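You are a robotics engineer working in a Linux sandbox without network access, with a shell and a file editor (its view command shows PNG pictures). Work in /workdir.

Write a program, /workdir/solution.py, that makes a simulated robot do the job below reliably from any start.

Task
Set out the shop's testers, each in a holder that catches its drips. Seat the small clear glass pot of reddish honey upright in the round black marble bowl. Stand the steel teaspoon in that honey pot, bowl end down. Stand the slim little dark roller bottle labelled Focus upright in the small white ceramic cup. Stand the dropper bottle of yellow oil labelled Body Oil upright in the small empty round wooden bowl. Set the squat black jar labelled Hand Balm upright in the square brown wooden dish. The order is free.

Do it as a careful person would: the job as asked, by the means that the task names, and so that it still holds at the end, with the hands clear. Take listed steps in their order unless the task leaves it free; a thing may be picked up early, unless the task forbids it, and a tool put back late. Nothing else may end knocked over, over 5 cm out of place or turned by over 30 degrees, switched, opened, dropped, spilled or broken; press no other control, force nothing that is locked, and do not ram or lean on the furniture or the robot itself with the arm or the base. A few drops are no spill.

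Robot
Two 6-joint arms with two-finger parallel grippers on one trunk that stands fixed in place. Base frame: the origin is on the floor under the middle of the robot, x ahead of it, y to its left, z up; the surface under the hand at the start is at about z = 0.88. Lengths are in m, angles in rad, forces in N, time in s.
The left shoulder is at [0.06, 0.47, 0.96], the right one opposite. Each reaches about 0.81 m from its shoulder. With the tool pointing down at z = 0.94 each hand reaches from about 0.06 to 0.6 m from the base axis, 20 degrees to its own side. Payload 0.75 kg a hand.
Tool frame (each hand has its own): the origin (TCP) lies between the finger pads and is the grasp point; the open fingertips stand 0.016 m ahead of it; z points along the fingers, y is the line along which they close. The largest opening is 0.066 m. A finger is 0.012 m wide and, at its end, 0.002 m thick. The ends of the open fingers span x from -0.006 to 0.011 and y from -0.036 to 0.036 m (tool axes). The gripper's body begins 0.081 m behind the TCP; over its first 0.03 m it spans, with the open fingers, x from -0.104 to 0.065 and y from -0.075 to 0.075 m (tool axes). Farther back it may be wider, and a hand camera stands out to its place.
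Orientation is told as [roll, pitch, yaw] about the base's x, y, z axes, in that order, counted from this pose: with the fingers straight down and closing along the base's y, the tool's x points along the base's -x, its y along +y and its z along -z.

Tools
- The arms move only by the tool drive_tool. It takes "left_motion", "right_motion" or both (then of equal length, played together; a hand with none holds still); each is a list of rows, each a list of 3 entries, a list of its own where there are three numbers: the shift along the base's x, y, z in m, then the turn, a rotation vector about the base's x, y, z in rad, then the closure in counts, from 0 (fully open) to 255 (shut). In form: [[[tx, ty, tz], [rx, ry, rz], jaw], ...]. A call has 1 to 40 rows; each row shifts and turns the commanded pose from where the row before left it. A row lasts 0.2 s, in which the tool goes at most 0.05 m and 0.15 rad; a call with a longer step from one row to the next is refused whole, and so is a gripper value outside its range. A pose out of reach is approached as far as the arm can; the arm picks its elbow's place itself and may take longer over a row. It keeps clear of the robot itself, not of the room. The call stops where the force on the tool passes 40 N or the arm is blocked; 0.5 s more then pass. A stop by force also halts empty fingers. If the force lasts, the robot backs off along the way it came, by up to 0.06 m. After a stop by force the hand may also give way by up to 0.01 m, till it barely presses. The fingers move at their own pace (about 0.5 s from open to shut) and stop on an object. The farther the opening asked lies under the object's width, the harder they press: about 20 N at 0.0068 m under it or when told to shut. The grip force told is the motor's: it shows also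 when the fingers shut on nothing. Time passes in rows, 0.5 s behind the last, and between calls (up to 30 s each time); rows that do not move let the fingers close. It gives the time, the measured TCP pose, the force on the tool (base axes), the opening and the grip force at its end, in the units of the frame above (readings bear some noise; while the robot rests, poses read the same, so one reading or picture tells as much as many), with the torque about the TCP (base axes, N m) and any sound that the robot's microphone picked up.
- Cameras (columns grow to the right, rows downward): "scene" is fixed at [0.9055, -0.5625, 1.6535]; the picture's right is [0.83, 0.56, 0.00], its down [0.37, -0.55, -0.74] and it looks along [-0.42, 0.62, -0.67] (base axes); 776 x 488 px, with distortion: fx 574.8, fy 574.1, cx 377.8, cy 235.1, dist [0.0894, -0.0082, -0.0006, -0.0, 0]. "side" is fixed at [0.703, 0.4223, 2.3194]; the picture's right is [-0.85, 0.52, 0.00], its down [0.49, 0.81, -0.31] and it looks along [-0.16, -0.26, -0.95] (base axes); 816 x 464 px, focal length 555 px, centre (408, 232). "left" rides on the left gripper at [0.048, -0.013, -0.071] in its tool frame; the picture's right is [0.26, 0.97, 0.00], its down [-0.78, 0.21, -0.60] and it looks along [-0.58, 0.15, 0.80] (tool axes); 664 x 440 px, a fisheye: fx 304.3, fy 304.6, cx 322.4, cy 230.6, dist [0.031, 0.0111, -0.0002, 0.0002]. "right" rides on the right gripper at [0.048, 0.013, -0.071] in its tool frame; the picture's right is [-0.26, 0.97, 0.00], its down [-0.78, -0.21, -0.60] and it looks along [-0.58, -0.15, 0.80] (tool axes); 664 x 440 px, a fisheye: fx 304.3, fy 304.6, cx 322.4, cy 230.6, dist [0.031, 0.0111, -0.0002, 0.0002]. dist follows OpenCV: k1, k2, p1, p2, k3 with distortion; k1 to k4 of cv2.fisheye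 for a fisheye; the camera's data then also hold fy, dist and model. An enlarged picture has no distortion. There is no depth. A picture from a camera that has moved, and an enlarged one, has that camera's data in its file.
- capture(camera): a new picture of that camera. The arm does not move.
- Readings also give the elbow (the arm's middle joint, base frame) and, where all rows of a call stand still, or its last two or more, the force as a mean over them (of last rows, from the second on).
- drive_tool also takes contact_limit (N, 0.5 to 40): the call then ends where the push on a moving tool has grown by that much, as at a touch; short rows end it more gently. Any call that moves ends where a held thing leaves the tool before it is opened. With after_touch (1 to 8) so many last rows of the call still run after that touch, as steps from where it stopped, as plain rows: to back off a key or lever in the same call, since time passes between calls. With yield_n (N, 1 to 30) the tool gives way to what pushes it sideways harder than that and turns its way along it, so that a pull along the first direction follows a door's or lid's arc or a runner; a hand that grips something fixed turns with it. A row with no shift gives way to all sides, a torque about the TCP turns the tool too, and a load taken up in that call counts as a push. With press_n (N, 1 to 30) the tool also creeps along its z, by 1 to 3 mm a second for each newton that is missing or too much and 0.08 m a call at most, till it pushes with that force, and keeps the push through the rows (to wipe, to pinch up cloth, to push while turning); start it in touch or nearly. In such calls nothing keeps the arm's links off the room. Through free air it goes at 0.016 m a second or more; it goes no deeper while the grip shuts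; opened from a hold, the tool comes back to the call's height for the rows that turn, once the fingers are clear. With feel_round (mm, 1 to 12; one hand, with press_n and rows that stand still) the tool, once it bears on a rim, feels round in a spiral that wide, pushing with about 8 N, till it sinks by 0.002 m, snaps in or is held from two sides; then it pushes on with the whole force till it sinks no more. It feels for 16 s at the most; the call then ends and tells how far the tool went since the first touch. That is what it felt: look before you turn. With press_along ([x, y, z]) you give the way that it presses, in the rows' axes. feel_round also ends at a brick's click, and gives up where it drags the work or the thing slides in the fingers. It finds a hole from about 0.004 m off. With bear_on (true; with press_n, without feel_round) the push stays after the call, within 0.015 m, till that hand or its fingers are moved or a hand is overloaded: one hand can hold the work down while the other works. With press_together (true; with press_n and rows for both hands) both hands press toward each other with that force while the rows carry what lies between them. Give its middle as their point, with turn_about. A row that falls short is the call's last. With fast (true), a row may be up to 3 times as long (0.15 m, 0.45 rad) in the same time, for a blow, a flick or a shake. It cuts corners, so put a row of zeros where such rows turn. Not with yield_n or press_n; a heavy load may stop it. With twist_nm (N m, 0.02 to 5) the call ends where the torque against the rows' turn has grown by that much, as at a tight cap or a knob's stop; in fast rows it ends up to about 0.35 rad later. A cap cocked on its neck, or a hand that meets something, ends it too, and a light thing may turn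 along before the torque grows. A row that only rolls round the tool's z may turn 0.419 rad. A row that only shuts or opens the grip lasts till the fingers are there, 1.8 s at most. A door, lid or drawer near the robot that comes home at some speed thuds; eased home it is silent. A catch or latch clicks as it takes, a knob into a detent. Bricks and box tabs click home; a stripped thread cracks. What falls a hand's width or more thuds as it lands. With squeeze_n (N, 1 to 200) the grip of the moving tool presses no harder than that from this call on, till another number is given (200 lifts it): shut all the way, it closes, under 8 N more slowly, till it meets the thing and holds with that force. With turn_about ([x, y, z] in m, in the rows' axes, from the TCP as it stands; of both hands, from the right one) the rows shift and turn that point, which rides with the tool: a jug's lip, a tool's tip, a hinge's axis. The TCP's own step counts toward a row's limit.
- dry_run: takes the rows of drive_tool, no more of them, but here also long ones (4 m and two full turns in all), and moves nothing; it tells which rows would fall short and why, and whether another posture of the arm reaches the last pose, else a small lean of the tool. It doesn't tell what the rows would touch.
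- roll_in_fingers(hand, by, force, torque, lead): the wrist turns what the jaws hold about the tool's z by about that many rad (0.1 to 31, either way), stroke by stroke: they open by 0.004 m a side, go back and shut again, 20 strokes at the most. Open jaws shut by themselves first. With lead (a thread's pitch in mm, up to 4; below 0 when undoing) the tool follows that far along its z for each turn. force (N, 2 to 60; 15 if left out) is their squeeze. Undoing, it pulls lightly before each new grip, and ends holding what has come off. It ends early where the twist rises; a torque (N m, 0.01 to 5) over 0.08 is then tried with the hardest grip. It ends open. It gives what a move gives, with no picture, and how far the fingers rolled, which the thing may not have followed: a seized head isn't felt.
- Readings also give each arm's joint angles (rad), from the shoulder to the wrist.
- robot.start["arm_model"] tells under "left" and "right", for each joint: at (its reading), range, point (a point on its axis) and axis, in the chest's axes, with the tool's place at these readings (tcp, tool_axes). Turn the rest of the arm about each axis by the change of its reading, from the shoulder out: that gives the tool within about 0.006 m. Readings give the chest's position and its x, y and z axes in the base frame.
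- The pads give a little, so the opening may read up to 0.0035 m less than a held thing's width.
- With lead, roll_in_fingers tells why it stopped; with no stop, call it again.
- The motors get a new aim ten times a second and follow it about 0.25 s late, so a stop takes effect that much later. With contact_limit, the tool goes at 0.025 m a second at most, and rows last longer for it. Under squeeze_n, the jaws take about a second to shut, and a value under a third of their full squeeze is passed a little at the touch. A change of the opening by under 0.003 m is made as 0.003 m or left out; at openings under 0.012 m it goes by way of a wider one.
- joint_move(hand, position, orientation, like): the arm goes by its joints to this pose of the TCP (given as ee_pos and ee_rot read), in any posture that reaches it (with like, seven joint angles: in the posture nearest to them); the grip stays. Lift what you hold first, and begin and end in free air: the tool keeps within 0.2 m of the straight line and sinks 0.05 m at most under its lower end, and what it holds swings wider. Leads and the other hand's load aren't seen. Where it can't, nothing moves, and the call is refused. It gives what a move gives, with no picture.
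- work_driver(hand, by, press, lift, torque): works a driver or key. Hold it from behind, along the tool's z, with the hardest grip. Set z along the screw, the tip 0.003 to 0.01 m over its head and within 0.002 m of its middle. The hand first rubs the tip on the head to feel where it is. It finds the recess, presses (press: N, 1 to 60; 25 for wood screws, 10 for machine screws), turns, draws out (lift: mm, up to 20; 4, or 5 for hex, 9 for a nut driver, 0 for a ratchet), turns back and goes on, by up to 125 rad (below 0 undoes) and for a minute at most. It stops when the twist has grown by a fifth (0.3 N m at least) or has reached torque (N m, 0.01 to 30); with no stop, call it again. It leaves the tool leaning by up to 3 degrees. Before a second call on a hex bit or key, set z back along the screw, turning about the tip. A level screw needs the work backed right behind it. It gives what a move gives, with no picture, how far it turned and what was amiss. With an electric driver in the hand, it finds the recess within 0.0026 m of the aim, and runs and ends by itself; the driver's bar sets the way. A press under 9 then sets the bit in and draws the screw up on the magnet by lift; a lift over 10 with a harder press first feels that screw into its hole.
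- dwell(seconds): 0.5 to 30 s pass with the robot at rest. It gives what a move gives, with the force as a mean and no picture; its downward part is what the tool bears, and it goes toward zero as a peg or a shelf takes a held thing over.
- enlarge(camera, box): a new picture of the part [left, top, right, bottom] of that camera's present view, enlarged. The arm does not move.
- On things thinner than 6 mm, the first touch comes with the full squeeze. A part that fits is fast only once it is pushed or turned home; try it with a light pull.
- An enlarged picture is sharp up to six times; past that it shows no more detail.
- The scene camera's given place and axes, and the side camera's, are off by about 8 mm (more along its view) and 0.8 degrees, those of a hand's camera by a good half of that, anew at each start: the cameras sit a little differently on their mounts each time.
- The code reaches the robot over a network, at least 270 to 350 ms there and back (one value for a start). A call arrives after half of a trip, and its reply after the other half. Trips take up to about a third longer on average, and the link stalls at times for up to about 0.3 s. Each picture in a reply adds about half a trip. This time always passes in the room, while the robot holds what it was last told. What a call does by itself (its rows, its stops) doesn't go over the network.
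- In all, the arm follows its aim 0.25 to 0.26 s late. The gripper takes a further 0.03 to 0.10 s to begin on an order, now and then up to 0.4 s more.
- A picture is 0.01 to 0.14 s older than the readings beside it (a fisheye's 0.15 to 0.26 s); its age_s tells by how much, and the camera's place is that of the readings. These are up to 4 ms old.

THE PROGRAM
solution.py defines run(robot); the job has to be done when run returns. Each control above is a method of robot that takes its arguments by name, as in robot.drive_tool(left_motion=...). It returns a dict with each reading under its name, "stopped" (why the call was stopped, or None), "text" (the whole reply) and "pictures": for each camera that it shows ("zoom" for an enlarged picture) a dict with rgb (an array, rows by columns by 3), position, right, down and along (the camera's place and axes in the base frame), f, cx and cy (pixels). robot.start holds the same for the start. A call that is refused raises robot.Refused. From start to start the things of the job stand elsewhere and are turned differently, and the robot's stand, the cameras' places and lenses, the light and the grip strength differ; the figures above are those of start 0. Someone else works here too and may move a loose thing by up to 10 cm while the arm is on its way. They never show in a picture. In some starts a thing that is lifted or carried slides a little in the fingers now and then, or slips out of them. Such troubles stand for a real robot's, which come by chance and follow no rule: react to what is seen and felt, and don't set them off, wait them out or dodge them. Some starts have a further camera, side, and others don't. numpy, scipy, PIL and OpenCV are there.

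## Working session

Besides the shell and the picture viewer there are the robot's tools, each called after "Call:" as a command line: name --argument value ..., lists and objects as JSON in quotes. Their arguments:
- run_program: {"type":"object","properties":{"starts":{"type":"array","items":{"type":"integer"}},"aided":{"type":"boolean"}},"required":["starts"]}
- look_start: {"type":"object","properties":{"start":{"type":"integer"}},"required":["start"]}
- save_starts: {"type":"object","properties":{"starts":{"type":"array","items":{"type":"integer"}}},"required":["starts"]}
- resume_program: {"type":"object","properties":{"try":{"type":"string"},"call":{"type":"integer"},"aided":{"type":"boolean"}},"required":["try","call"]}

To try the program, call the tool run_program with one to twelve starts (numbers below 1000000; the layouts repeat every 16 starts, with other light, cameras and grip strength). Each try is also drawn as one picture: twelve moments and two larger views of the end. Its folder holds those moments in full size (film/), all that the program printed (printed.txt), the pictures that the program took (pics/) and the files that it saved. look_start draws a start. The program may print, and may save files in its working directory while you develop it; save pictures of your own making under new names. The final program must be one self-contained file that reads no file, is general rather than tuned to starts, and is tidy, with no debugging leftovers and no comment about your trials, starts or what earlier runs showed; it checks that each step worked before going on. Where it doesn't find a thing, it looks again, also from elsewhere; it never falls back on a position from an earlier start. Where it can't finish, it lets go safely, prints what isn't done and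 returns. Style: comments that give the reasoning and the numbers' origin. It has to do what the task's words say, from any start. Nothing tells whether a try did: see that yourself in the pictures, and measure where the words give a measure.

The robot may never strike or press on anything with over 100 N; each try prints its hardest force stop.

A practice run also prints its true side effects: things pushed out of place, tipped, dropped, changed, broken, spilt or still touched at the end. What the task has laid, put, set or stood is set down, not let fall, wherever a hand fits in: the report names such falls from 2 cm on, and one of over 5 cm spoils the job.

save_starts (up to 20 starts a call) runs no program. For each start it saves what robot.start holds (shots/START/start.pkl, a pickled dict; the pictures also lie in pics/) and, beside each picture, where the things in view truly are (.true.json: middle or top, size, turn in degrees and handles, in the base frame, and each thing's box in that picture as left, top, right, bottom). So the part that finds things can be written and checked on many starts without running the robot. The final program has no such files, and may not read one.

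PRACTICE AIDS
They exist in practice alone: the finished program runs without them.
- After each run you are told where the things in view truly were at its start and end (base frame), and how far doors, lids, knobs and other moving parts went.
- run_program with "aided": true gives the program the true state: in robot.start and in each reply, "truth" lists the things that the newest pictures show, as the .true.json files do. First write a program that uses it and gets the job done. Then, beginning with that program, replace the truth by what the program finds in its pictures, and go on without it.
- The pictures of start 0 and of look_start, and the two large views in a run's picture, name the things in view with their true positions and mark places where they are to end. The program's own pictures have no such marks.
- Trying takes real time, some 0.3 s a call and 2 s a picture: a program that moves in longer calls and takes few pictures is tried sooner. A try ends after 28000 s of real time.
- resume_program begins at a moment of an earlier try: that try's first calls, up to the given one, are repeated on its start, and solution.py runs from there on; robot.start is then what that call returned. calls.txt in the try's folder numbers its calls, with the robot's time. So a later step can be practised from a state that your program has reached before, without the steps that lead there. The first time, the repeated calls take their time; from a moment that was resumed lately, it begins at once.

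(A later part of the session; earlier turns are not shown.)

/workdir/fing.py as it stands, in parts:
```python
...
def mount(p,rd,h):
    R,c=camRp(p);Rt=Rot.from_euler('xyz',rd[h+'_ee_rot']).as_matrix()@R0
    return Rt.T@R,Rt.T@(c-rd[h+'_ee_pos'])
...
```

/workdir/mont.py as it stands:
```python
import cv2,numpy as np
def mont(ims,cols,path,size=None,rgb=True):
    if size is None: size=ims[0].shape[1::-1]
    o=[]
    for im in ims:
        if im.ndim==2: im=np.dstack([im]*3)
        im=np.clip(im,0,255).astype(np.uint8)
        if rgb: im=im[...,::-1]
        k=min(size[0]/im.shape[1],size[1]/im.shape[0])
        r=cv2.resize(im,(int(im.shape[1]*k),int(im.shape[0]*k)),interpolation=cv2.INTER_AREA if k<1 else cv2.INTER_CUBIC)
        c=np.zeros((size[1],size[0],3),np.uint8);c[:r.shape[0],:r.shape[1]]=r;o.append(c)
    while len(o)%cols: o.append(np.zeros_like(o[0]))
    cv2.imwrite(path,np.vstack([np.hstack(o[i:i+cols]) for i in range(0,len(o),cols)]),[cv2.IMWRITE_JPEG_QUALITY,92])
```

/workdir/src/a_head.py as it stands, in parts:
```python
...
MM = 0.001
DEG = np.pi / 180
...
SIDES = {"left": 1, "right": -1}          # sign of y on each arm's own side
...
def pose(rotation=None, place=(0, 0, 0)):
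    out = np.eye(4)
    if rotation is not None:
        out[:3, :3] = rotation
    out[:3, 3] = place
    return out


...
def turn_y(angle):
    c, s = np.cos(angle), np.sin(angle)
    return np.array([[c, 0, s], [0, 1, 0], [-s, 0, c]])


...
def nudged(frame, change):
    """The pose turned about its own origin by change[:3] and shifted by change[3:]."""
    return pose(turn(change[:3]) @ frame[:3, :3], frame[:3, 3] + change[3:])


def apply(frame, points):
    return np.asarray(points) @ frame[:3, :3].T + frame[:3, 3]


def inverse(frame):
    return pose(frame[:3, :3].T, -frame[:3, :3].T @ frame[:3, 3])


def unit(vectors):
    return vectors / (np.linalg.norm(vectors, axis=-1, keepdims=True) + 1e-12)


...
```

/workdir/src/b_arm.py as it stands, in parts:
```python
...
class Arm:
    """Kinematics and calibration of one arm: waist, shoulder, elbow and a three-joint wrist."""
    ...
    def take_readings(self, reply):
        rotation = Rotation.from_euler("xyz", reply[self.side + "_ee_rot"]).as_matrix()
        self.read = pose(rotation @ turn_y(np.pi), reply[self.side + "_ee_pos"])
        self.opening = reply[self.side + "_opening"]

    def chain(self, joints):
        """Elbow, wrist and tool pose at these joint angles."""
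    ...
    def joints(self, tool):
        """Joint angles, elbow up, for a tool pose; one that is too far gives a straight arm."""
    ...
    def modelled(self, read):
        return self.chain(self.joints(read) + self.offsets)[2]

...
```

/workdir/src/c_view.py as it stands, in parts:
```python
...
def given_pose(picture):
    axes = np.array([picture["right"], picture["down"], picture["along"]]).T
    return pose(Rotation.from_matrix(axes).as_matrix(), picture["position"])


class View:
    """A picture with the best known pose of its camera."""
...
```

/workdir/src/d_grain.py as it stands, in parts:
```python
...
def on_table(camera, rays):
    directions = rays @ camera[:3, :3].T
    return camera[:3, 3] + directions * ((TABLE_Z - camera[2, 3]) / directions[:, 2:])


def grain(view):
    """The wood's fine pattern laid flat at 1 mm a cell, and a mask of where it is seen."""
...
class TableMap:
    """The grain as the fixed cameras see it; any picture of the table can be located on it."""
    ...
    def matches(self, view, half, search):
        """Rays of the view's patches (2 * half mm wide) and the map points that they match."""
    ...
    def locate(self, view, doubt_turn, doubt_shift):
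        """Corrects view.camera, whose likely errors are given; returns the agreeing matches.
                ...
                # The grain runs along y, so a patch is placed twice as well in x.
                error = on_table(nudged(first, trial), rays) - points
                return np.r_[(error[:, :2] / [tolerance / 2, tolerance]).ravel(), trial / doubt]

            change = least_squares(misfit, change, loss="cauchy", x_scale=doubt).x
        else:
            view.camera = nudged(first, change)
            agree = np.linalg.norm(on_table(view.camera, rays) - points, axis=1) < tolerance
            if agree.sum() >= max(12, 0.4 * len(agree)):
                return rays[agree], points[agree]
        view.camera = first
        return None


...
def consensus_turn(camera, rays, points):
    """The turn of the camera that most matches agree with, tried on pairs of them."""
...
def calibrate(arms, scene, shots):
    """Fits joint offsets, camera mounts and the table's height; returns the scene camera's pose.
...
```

View /workdir/start0/pics/000_scene.png

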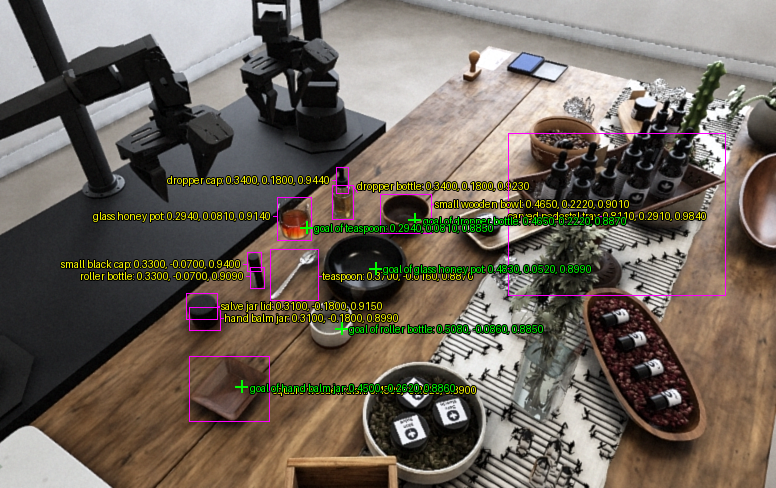

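```bash
cd /workdir && cat > off.py <<'E'
import pickle,glob,json,sys,time,types
import numpy as np, cv2
from mont import mont
def load(parts='a_head b_arm c_view d_grain'):
    m=types.ModuleType('S'); src=''.join(open(f'src/{p}.py').read() for p in parts.split())
    open('_built.py','w').write(src)
    exec(compile(src,'_built.py','exec'),m.__dict__); m.note=lambda *a:None; return m
def truth(s):
    T={}
    for f in glob.glob(f'shots/{s%16}/pics/*.true.json'):
        for t in json.load(open(f))['things']:
            T.setdefault(t['name'],{}).update({k:v for k,v in t.items() if k not in('size','yaw') or 'centre' in t or k not in T[t['name']]})
    def xy(*n):
        for k in n:
            if k in T: return np.array((T[k].get('top') or T[k].get('centre'))[:2]),np.radians(T[k]['yaw'])
    return dict(pot=xy('honey pot','glass honey pot'),marble=xy('black marble bowl'),roller=xy('roller bottle'),cup=xy('cup','white ceramic cup'),dropper=xy('dropper bottle'),wood=xy('small bowl','small wooden bowl'),jar=xy('hand balm jar'),dish=xy('square wooden dish'),spoon=xy('teaspoon'))
E
cat > t2.py <<'E'
from off import *
S=load(); globals().update({k:v for k,v in S.__dict__.items() if k[0]!='_'})
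np.set_printoptions(precision=2,suppress=True,linewidth=160)
for s in map(int,sys.argv[1:]):
    start,calls,notes=pickle.load(open(f'runs/004_start{s}/log.pkl','rb'))
    t0=time.time()
    arms=[Arm(k,start) for k in SIDES]; A={a.side:a for a in arms}
    scene=given_pose(start['pictures']['scene'])
    tiles=[View(n[3],scene) for n in notes if n[1]=='tile' and n[2]=='scene']
    M=TableMap(tiles); shots=[]
    for n in notes:
        if n[1]!='shot': continue
        v=View(n[3],given_pose(n[3]))
        r=M.locate(v,3*DEG,10*MM)
        print(n[2][0],None if r is None else len(r[0]),end='; ')
        if r is not None: shots.append((A[n[2]],v,*r))
    t1=time.time()
    sc=calibrate(arms,scene,shots)
    print('\n',s,'t',round(t1-t0,1),round(time.time()-t1,1),'scene',Rotation.from_matrix(sc[:3,:3]@scene[:3,:3].T).as_rotvec()/DEG,(sc[:3,3]-scene[:3,3])/MM)
    for a in arms:
        print('  ',a.side,a.offsets/DEG,'mount',Rotation.from_matrix(a.mount[:3,:3]@a.given_mount[:3,:3].T).as_rotvec()/DEG,(a.mount-a.given_mount)[:3,3]/MM,'trim',a.trim[:3,3]/MM)
    e=[]
    for arm,v,rays,pts in shots:
        cam=arm.trim@arm.modelled(given_pose(v.picture)@inverse(arm.given_mount))@arm.mount
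        g=on_table(cam,rays)-on_table(sc,unit(apply(inverse(scene),pts)))
        e.append(np.sqrt(np.median((g**2).sum(1)))/MM)
    print('   res',np.array(e))
    pickle.dump((sc,[(a.offsets,a.mount,a.trim) for a in arms]),open(f'runs/004_start{s}/cal.pkl','wb'))
E
python t2.py 1 3 4 6 10 13
```

```text
l 583; l 511; l 493; l 260; l 360; r None; r 373; r 402; r 297; r 339; 
 1 t 5.7 0.3 scene [-0.09  0.79 -0.65] [-3.47 -3.01  7.19]
   left [-0.61  0.13 -0.45 -0.02 -0.9   0.27] mount [-0.29  0.06 -0.65] [ 1.3   1.22 -1.61] trim [-0.06 -0.5   0.66]
   right [-0.44  0.28 -0.38 -0.72  2.09 -3.03] mount [ 0.03 -0.14  0.16] [ 0.27 -1.45 -1.51] trim [0.13 0.57 0.42]
   res [0.48 0.37 0.49 0.42 0.6  0.37 0.43 0.46 0.46]
l None; l 596; l 324; l 559; l None; r 561; r 532; r 247; r 551; r 346; 
 3 t 6.1 0.3 scene [ 0.26 -0.72 -0.37] [ 1.95 -2.2  -1.3 ]
   left [-0.76 -0.4   0.51  1.42 -0.95 -4.97] mount [-0.41  0.18 -0.58] [-2.3   3.59  0.95] trim [-0.14 -1.72 -1.39]
   right [ 0.24 -0.25  0.21 -1.6   0.71 -0.81] mount [-0.59  0.07 -0.01] [-2.31 -1.99  4.12] trim [ 0.1   1.82 -0.88]
   res [0.45 0.66 0.62 0.53 0.53 0.36 0.63 0.44]
l 418; l 474; l 346; l 267; l 295; r 467; r 587; r 285; r 450; r 224; 
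 4 t 5.3 0.3 scene [0.31 0.26 0.21] [11.27 14.03  7.49]
   left [ 0.01  0.25 -0.13  0.08 -0.21  1.18] mount [-0.    0.06 -0.16] [1.75 0.84 1.45] trim [-0.1  -0.61  1.43]
   right [-1.2  -0.13 -0.24  2.73  0.13  0.42] mount [-0.15  0.17  0.38] [0.27 2.49 1.84] trim [-0.08  0.38 -0.89]
   res [0.46 0.48 0.54 0.58 0.61 0.58 0.42 0.52 0.77 0.5 ]
l None; l 476; l 439; l 424; l 344; r 503; r 525; r 203; r 499; r 349; 
 6 t 5.5 0.3 scene [0.26 0.63 0.44] [ 0.8  -3.05  5.98]
   left [ 0.26 -0.11 -0.16  0.02  2.31 -1.95] mount [ 0.05 -0.19 -0.1 ] [1.01 3.39 0.23] trim [ 0.03 -0.16 -0.64]
   right [ 0.87  0.37 -0.54 -1.54  0.86  0.86] mount [-0.01 -0.28  0.33] [-5.49  2.34 -3.43] trim [-0.05  0.22  0.38]
   res [0.52 0.55 0.66 0.57 0.43 0.4  0.44 0.34 0.33]
l 564; l 680; l 446; l 551; l 391; r 550; r 796; r 422; r 402; r 504; 
 10 t 5.3 0.3 scene [ 0.14  0.19 -0.78] [ 4.93  3.47 -9.13]
   left [ 0.03  0.08 -0.44 -1.53 -1.69 -0.52] mount [-0.08 -0.17 -0.45] [-1.94 -3.   -2.85] trim [-0.08  1.65 -1.61]
   right [-0.78 -0.41 -0.49  1.67  0.25 -4.19] mount [ 0.04 -0.3   0.15] [ 3.98  2.03 -2.59] trim [-0.02 -1.81 -3.66]
   res [0.59 0.58 0.57 0.64 0.48 0.61 0.6  0.55 0.87 0.57]
l 734; l 875; l 483; l 547; l 432; r 773; r 905; r 359; r 491; r 454; 
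 13 t 5.6 0.3 scene [-0.11  0.04  0.09] [ 3.19 -7.15 -6.24]
   left [-0.69 -0.25 -0.12  0.99 -1.69  0.43] mount [ 0.42  0.04 -0.23] [-0.32  1.81 -1.08] trim [-0.11 -2.07 -1.74]
   right [ 0.79 -0.   -0.13 -3.78  0.64 -0.6 ] mount [-0.18  0.22 -0.03] [-7.9  -0.83  4.6 ] trim [ 0.04  2.53 -1.25]
   res [0.41 0.39 0.46 0.64 0.5  0.47 0.46 0.52 0.55 0.47]
```

```bash
cd /workdir && cat > t3.py <<'E'
from off import *
S=load(); globals().update({k:v for k,v in S.__dict__.items() if k[0]!='_'})
np.set_printoptions(precision=2,suppress=True,linewidth=160)
ims=[]
for s,i in [(1,5),(3,0),(3,4),(6,0)]:
    start,calls,notes=pickle.load(open(f'runs/004_start{s}/log.pkl','rb'))
    scene=given_pose(start['pictures']['scene'])
    tiles=[View(n[3],scene) for n in notes if n[1]=='tile' and n[2]=='scene']
    M=TableMap(tiles)
    n=[n for n in notes if n[1]=='shot'][i]
    v=View(n[3],given_pose(n[3]))
    p,m=grain(v)
    rays,pts=M.matches(v,18,50)
    ch,ag=consensus_turn(v.camera,rays,pts)
    print(len(rays),ag.sum(),ch/DEG)
    ims+=[v.rgb,128+60*p,128+60*M.pattern]
mont(ims,3,'v/a.jpg',(600,330))
E
python t3.py
```

```text
539 306 [-0.94 -1.37  2.26]
654 392 [0.17 1.84 5.16]
424 239 [-0.21  4.23  3.6 ]
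630 183 [ 1.14 -1.76  2.21]
```

View /workdir/v/a.jpg

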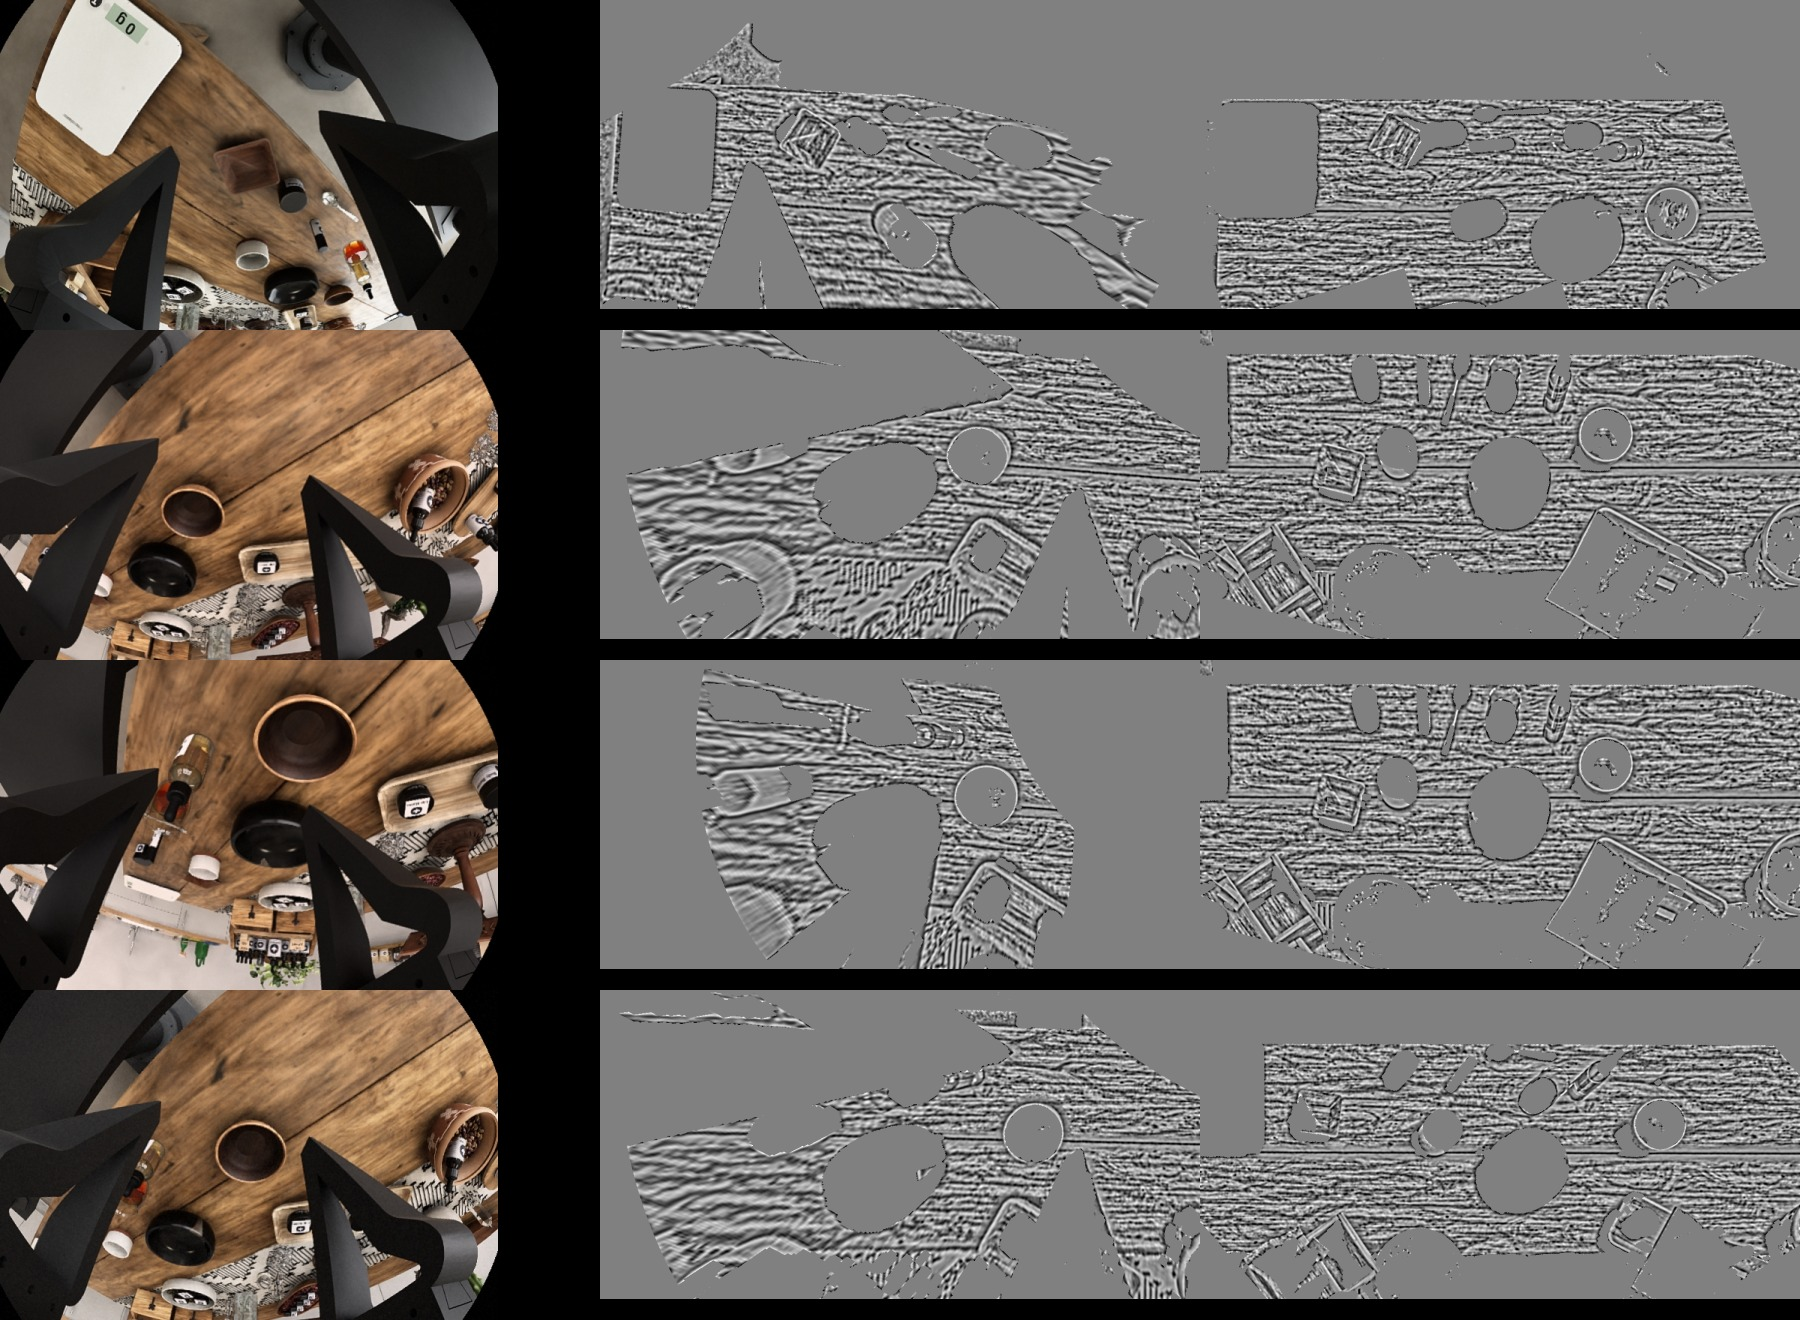

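```bash
cd /workdir && sed -i 's/agree.sum() >= max(12, 0.4 \* len(agree))/agree.sum() >= max(15, 0.22 * len(agree))/' src/d_grain.py && cat > t4.py <<'E'
from off import *
S=load(); globals().update({k:v for k,v in S.__dict__.items() if k[0]!='_'})
np.set_printoptions(precision=2,suppress=True,linewidth=160)
for s in (1,3,10):
    start,calls,notes=pickle.load(open(f'runs/004_start{s}/log.pkl','rb'))
    A={k:Arm(k,start) for k in SIDES}
    last={k:a.joints(a.read) for k,a in A.items()}
    for n in notes:
        if n[1]!='move': continue
        _,_,k,qc,qr,st=n
        print(s,k[0],'dq',(qc-last[k])/DEG,'lag',(qc-qr)/DEG,'xyz',(A[k].chain(qc)[2]-A[k].chain(qr)[2])[:3,3]/MM); last[k]=qr
print(calls[-1][2]['text'])
E
python t4.py
```

```text
1 l dq [-17.75 -24.33  23.9   -0.07  -0.26  59.72] lag [-1.05 -1.15  1.03  1.1  -0.58 -0.4 ] xyz [-2.24  3.38  0.3 ]
1 r dq [ 16.11 -39.26  46.19  -0.    -7.52 -61.35] lag [ 1.08 -1.34  1.7  -1.22 -1.05  0.3 ] xyz [-2.14 -4.08 -2.2 ]
1 l dq [48.67  3.91 -3.99  1.1  -0.62 27.94] lag [-0.66 -0.14  0.87  1.17 -1.49 -0.34] xyz [ 2.45 -0.7  -3.8 ]
1 l dq [-23.55  42.77 -62.16   1.17  18.63 -79.92] lag [-0.17  0.01  0.66  0.11 -0.38 -0.31] xyz [-0.4  -1.26 -3.1 ]
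1 l dq [  1.75 -19.96  49.69   0.11 -63.81  50.93] lag [-0.25 -1.79  0.4   1.22 -0.69 -1.01] xyz [-0.76  2.62 15.38]
1 l dq [  14.17    9.37  -23.31    1.22   46.25 -109.47] lag [ 0.48 -1.7   0.13 -0.98 -0.26 -0.05] xyz [-1.74  1.97 13.4 ]
1 l dq [  1.24 -28.93  42.83 -18.84 -30.52 160.27] lag [-0.49 -1.69  1.13  0.82 -1.7  -0.2 ] xyz [-1.6   0.74  5.42]
1 l dq [-44.42 -13.63   1.17  18.68  24.99 -52.06] lag [-0.77 -0.44  0.14  0.98 -0.4  -0.6 ] xyz [-0.44  0.08  1.4 ]
1 r dq [-48.69   3.76  -3.35  -1.22  -1.1  -28.03] lag [ 0.85  0.35  0.95 -1.32 -2.02  0.68] xyz [ 4.86  2.5  -6.8 ]
1 r dq [ 23.79  43.14 -61.84  -1.32  17.98  80.26] lag [ 0.37 -0.68  2.16 -0.4  -1.25  0.22] xyz [-1.2   1.56 -4.2 ]
1 r dq [ -1.55 -20.56  50.99  -0.4  -64.58 -51.02] lag [ 0.4  -1.77  0.83 -1.56 -1.49  1.29] xyz [-0.37 -1.52 13.58]
1 r dq [-14.02   9.4  -22.89  -1.56  45.44 109.75] lag [-0.46 -2.25  1.43  1.15 -1.24  0.16] xyz [-2.75 -1.77 11.3 ]
1 r dq [  -1.23  -29.47   44.09   19.01  -31.47 -160.17] lag [ 0.54 -1.81  1.94 -0.81 -2.36  0.5 ] xyz [-2.4  -1.04  1.82]
1 r dq [ 44.5  -13.76   1.99 -18.68  24.33  52.36] lag [ 1.05 -0.89  1.06 -1.32 -1.23  0.94] xyz [-0.84 -0.78 -1.2 ]
3 l dq [-15.97 -40.03  47.26  -0.08  -7.98  61.31] lag [-0.97 -1.1   1.41  1.21 -1.01 -0.52] xyz [-1.34  2.98 -1.9 ]
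3 r dq [ 38.24 -16.13  13.31   0.06   2.25 -39.07] lag [ 0.48 -0.88  0.54 -0.58 -0.18  0.07] xyz [-1.04 -2.98  1.5 ]
3 l dq [48.76  4.01 -3.66  1.21 -1.05 27.82] lag [-1.16  0.05  0.87  1.36 -1.8  -1.16] xyz [ 2.96 -3.2  -4.8 ]
3 l dq [-24.08  42.94 -62.13   1.36  18.3  -80.73] lag [-0.28  0.12  0.39  0.29 -0.2  -0.37] xyz [-0.7  -1.46 -2.8 ]
3 l dq [  1.64 -19.86  49.42   0.29 -63.63  50.87] lag [-0.38 -1.87  1.06  1.54 -1.61 -1.17] xyz [-0.57  2.02 13.18]
3 l dq [  14.04    9.32  -22.7     1.54   45.34 -109.63] lag [ 0.45 -1.67  0.53 -1.09 -0.37  0.07] xyz [-2.55  1.77 11.1 ]
3 l dq [  1.22 -28.92  43.25 -18.95 -30.63 160.38] lag [-0.85 -1.66  1.75  1.34 -2.23 -0.54] xyz [-2.6   0.54  1.22]
3 l dq [-44.78 -13.62   1.82  19.2   24.46 -52.39] lag [-0.95 -0.59  0.69  1.32 -1.22 -0.87] xyz [ 0.06 -0.82 -0.8 ]
3 r dq [-49.24   4.22  -4.51  -0.58  -0.23 -28.26] lag [ 0.43  0.29 -0.14 -0.92 -0.53  0.55] xyz [ 3.05  0.6  -0.9 ]
3 r dq [ 23.33  43.25 -63.26  -0.92  19.64  80.12] lag [ 0.09  0.5  -0.95  0.27  0.8   0.49] xyz [-1.5   0.66  0.2 ]
3 r dq [ -1.83 -19.53  48.17   0.27 -62.68 -50.75] lag [ 0.03 -1.81  0.08 -0.66  0.07  0.59] xyz [-1.27 -3.82 16.48]
3 r dq [-14.38   9.38 -23.68  -0.66  47.02 109.05] lag [-0.42 -2.34  0.86  0.84 -0.78  0.28] xyz [-2.65 -2.57 15.  ]
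3 r dq [  -1.19  -29.59   43.6    18.7   -31.06 -160.03] lag [ 0.36 -1.43  0.57 -0.9  -0.55  0.4 ] xyz [-2.3  -2.14  6.02]
3 r dq [ 44.27 -13.39   0.64 -18.76  26.14  52.25] lag [ 0.47 -0.43 -0.22 -0.69 -0.28  0.56] xyz [0.16 0.42 3.2 ]
10 l dq [-17.82 -24.29  29.73  -0.13  -6.09  59.53] lag [-0.72 -1.04  0.88  0.98 -0.99 -0.18] xyz [-0.54  1.58  0.5 ]
10 r dq [ 17.3  -29.04  30.53   0.09  -2.11 -60.05] lag [ 1.14 -1.31  1.38 -1.09 -0.88  0.59] xyz [-2.74 -3.58 -0.7 ]
10 l dq [49.03  4.02 -4.13  0.98 -1.04 28.16] lag [-0.94 -0.16  0.46  1.12 -1.38 -0.88] xyz [ 2.25 -2.5  -1.6 ]
10 l dq [-23.85  42.82 -62.68   1.12  18.79 -80.45] lag [-0.21  1.7  -3.27  0.16  2.12 -0.03] xyz [-0.5  -1.36  0.9 ]
10 l dq [  1.71 -18.34  45.88   0.16 -61.37  51.2 ] lag [-0.58 -1.74  0.19  1.62 -0.53 -1.13] xyz [-2.06  1.12 16.08]
10 l dq [  13.84    9.44  -23.55    1.62   46.41 -109.59] lag [ 0.44 -1.54 -0.08 -1.01 -0.11  0.13] xyz [-1.74  1.47 13.1 ]
10 l dq [  1.21 -28.78  42.63 -18.87 -30.37 160.44] lag [-0.53 -1.51  1.11  0.81 -1.6  -0.35] xyz [-1.8   0.44  4.12]
10 l dq [-44.48 -13.42   1.13  18.67  25.09 -52.19] lag [-0.64 -0.33 -0.2   1.04 -0.11 -0.38] xyz [0.46 0.08 2.6 ]
10 r dq [-48.63   3.77  -3.65  -1.09  -0.93 -27.75] lag [ 0.97  0.03  0.57 -1.1  -1.48  0.82] xyz [ 2.65  2.9  -3.2 ]
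10 r dq [ 23.89  42.89 -62.35  -1.1   18.58  80.39] lag [ 0.1   0.11  0.7  -0.19 -0.42  0.04] xyz [ 0.5   1.06 -4.1 ]
10 r dq [ -1.82 -19.84  49.67  -0.19 -63.82 -51.2 ] lag [ 0.38 -1.79  0.59 -1.22 -1.1   0.74] xyz [-1.26 -1.32 14.78]
10 r dq [-14.04   9.38 -23.13  -1.22  45.83 109.2 ] lag [-0.61 -2.08  0.96  0.96 -0.77 -0.05] xyz [-1.85 -3.47 12.3 ]
10 r dq [  -1.38  -29.3    43.63   18.82  -31.01 -160.37] lag [ 0.58 -1.65  1.46 -0.96 -1.83  0.5 ] xyz [-2.3  -1.04  3.02]
10 r dq [ 44.54 -13.58   1.48 -18.82  24.87  52.35] lag [ 0.29 -0.52 -0.8  -1.21 -0.    0.03] xyz [2.86 0.22 6.6 ]
t: 60.9
left_ee_pos: [0.12, 0.1961, 1.1123]
left_ee_rot: [-0.016, 0.005, -1.353]
left_force: [0.3, -0.6, -1.0]
left_ft_torque: [-0.08, 0.05, -0.01]
left_opening: 0.0659
left_finger_force: 0.0
left_joint angles: [1.344, -0.244, 0.0, 1.66, 0.016, 1.731, -0.007]
left_elbow: [0.0568, 0.4851, 1.2649]
right_ee_pos: [0.1179, -0.1968, 1.1054]
right_ee_rot: [0.021, 0.023, 1.351]
right_force: [0.3, 1.6, -8.1]
right_ft_torque: [0.43, -0.02, 0.0]
right_opening: 0.0659
right_finger_force: 0.0
right_joint angles: [1.347, -0.241, 0.0, 1.681, 0.023, 1.726, -0.002]
right_elbow: [0.0568, -0.4829, 1.266]
right joints allow a turn about the tool's z of: [2.967, -2.967]
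chest position: [0.0001, 0.0001, 0.9599]
chest axes: [[1.0, 0.0, 0.0], [0.0, 1.0, 0.0], [0.0, 0.0, 1.0]]
```

```bash
cd /workdir && cat > t4.py <<'E'
from off import *
S=load(); globals().update({k:v for k,v in S.__dict__.items() if k[0]!='_'})
np.set_printoptions(precision=2,suppress=True,linewidth=160)
for s in (1,3,4,6,10,13):
    start,calls,notes=pickle.load(open(f'runs/004_start{s}/log.pkl','rb'))
    A={k:Arm(k,start) for k in SIDES}
    print(s,[(start[k+'_ee_pos'],start[k+'_ee_rot']) for k in SIDES])
    if s>3: continue
    for k,a in A.items():
        C=pose(turn_y(np.pi),a.read[:3,3]); last=a.joints(a.read)
        for name,kw,r in calls:
            if name!='drive_tool' or k+'_motion' not in kw: continue
            for row in kw[k+'_motion']:
                pre=C; C=nudged(C,np.r_[row[1],row[0]])
                if np.abs(np.r_[row[1],row[0]]).max()>0: dq=a.joints(C)-a.joints(pre)
            a.take_readings(r); qr=a.joints(a.read); qc=a.joints(C)
            print(s,k[0],'dq',dq/DEG,'lag',(qc-qr)/DEG,'xyz',(C-a.read)[:3,3]/MM, r[k+'_force'])
E
python t4.py
```

```text
1 [([0.2646, 0.1201, 1.0893], [0.011, 0.005, 0.0]), ([0.2839, -0.0599, 1.089], [-0.009, 0.005, 0.0])]
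1 l dq [-1.88 -1.52  1.11 -0.02  0.43  4.07] lag [-0.6  -1.33  1.2   0.46 -0.85 -0.05] xyz [-2.24  3.38  0.3 ] [5.1, -12.6, 6.0]
1 l dq [ 5.28  2.63 -2.68 -0.04  0.    2.66] lag [-0.21 -0.11  0.84  0.47 -1.44 -0.  ] xyz [ 2.45 -0.7  -3.8 ] [-11.0, 4.5, -8.6]
1 l dq [ -1.7    8.52 -14.72   0.1    6.17  -7.97] lag [-0.1  -1.29  3.01 -0.09 -2.1  -0.32] xyz [-0.4  -1.26 -3.1 ] [-13.6, 18.2, -13.5]
1 l dq [ 1.45 -0.88  3.56 -3.84 -6.21  7.37] lag [ 0.04 -1.96  0.75  0.25 -1.15 -0.22] xyz [-0.76  2.62 15.38] [13.0, -16.4, 4.7]
1 l dq [ 1.4  -1.13  1.69 -1.49 -0.89 -4.81] lag [ 0.28 -2.19  0.92 -0.5  -1.07 -0.15] xyz [-1.74  1.97 13.4 ] [21.4, -15.5, 8.5]
1 l dq [ 0.98  0.22 -0.06 -2.58  1.43  7.52] lag [-0.14 -1.49  0.97  0.09 -1.31  0.36] xyz [-1.6   0.74  5.42] [9.4, -8.5, 1.0]
1 l dq [-6.11  0.52 -1.85  0.37  4.   -6.71] lag [-0.32 -0.63  0.32  0.34 -0.67 -0.25] xyz [-0.44  0.08  1.4 ] [1.1, 2.1, -8.7]
1 r dq [ 1.94 -2.43  2.    0.02  0.45 -4.01] lag [ 0.71 -1.53  1.87 -0.69 -1.33  0.01] xyz [-2.14 -4.08 -2.2 ] [4.2, 13.6, 5.7]
1 r dq [-5.27  2.67 -2.62  0.04 -0.1  -2.63] lag [ 0.47  0.34  0.95 -0.73 -2.02  0.39] xyz [ 4.86  2.5  -6.8 ] [-10.5, -4.3, -6.9]
1 r dq [  1.68   8.61 -14.81  -0.08   6.18   7.97] lag [ 0.33 -1.8   4.19 -0.28 -2.73  0.23] xyz [-1.2   1.56 -4.2 ] [3.7, 3.5, 5.2]
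1 r dq [-1.44 -0.91  3.63  3.83 -6.3  -7.36] lag [ 0.16 -1.93  1.18 -0.76 -1.95  0.64] xyz [-0.37 -1.52 13.58] [14.2, 16.9, 5.1]
1 r dq [-1.4  -1.13  1.69  1.48 -0.9   4.82] lag [-0.27 -2.63  2.04  0.71 -1.88  0.25] xyz [-2.75 -1.77 11.3 ] [23.0, 16.0, 9.6]
1 r dq [-0.98  0.21 -0.03  2.58  1.41 -7.52] lag [ 0.23 -1.66  1.85 -0.16 -2.09 -0.  ] xyz [-2.4  -1.04  1.82] [9.3, 8.2, 1.3]
1 r dq [ 6.13  0.51 -1.75 -0.37  3.93  6.78] lag [ 0.69 -1.07  1.24 -0.79 -1.5   0.65] xyz [-0.84 -0.78 -1.2 ] [1.8, 2.4, -6.5]
3 [([0.2844, 0.0576, 1.088], [0.012, 0.005, -0.002]), ([0.3433, -0.2392, 1.0899], [-0.007, 0.007, 0.002])]
3 l dq [-1.93 -2.45  2.01 -0.02  0.47  4.01] lag [-0.48 -1.29  1.58  0.51 -1.28 -0.25] xyz [-1.34  2.98 -1.9 ] [4.6, -13.6, 6.5]
3 l dq [ 5.28  2.64 -2.64 -0.04 -0.06  2.63] lag [-0.68  0.1   0.82  0.61 -1.73 -0.91] xyz [ 2.96 -3.2  -4.8 ] [-11.1, 5.0, -9.4]
3 l dq [ -1.54   7.84 -13.57   0.09   5.69  -7.22] lag [-0.2  -1.26  2.89  0.06 -2.03 -0.5 ] xyz [-0.7  -1.46 -2.8 ] [-17.0, 22.5, -15.9]
3 l dq [ 1.44 -0.88  3.56 -3.84 -6.21  7.37] lag [-0.06 -2.04  1.4   0.48 -2.07 -0.41] xyz [-0.57  2.02 13.18] [15.3, -18.0, 5.6]
3 l dq [ 1.39 -1.13  1.69 -1.47 -0.9  -4.82] lag [ 0.24 -2.21  1.4  -0.59 -1.26 -0.15] xyz [-2.55  1.77 11.1 ] [15.9, -11.4, 3.2]
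3 l dq [ 0.94  0.21 -0.04 -2.47  1.37  7.23] lag [-0.48 -1.43  1.56  0.57 -1.79 -0.07] xyz [-2.6   0.54  1.22] [10.8, -8.2, 4.2]
3 l dq [-6.14  0.54 -1.76  0.38  3.95 -6.76] lag [-0.46 -0.77  0.87  0.62 -1.49 -0.6 ] xyz [ 0.06 -0.82 -0.8 ] [0.0, 2.8, -9.6]
3 r dq [ 3.55 -0.2  -0.14  0.02  0.33 -2.39] lag [ 0.19 -1.14  0.79 -0.17 -0.57 -0.04] xyz [-1.04 -2.98  1.5 ] [3.3, 8.0, 1.0]
3 r dq [-5.26  2.7  -2.72  0.03 -0.   -2.6 ] lag [ 0.07  0.19 -0.02 -0.37 -0.69  0.4 ] xyz [ 3.05  0.6  -0.9 ] [-11.0, -5.1, -10.0]
3 r dq [  1.5    8.02 -14.    -0.07   5.99   7.16] lag [ 0.12 -0.61  1.06  0.2  -0.67  0.6 ] xyz [-1.5   0.66  0.2 ] [-16.6, -21.5, -17.1]
3 r dq [-1.44 -0.89  3.51  3.83 -6.16 -7.33] lag [-0.15 -2.05  0.57 -0.03 -0.59  0.19] xyz [-1.27 -3.82 16.48] [13.0, 16.1, 5.2]
3 r dq [-1.42 -1.16  1.72  1.53 -0.9   4.8 ] lag [-0.2  -2.58  1.25  0.32 -1.18  0.5 ] xyz [-2.65 -2.57 15.  ] [22.9, 16.8, 11.2]
3 r dq [-1.    0.2  -0.05  2.61  1.43 -7.54] lag [ 0.05 -1.39  0.63 -0.22 -0.47 -0.01] xyz [-2.3  -2.14  6.02] [10.1, 8.7, 3.2]
3 r dq [ 6.13  0.54 -1.89 -0.39  4.11  6.71] lag [ 0.18 -0.69  0.02 -0.28 -0.66  0.45] xyz [0.16 0.42 3.2 ] [0.8, -2.0, -9.9]
4 [([0.2722, 0.1005, 1.1133], [0.009, 0.005, -0.002]), ([0.3427, -0.24, 1.0904], [-0.005, 0.005, 0.002])]
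6 [([0.2747, 0.094, 1.089], [0.01, 0.004, -0.002]), ([0.3445, -0.2376, 1.0899], [-0.007, 0.007, 0.002])]
10 [([0.262, 0.1257, 1.1195], [0.011, 0.004, -0.002]), ([0.2726, -0.0997, 1.0893], [-0.01, 0.004, 0.002])]
13 [([0.2823, 0.0687, 1.0882], [0.012, 0.007, 0.0]), ([0.3084, -0.1739, 1.0894], [-0.007, 0.007, 0.002])]
```

```bash
cd /workdir && cat > t5.py <<'E'
from off import *
ims=[]
for s in (1,3,4,6,10,13):
    start,calls,notes=pickle.load(open(f'runs/004_start{s}/log.pkl','rb'))
    ims+=[n[3]['rgb'] for n in notes if n[1]=='wide']
mont(ims,3,'v/a.jpg',(660,410))
E
python t5.py
```

```text
(no output)
```

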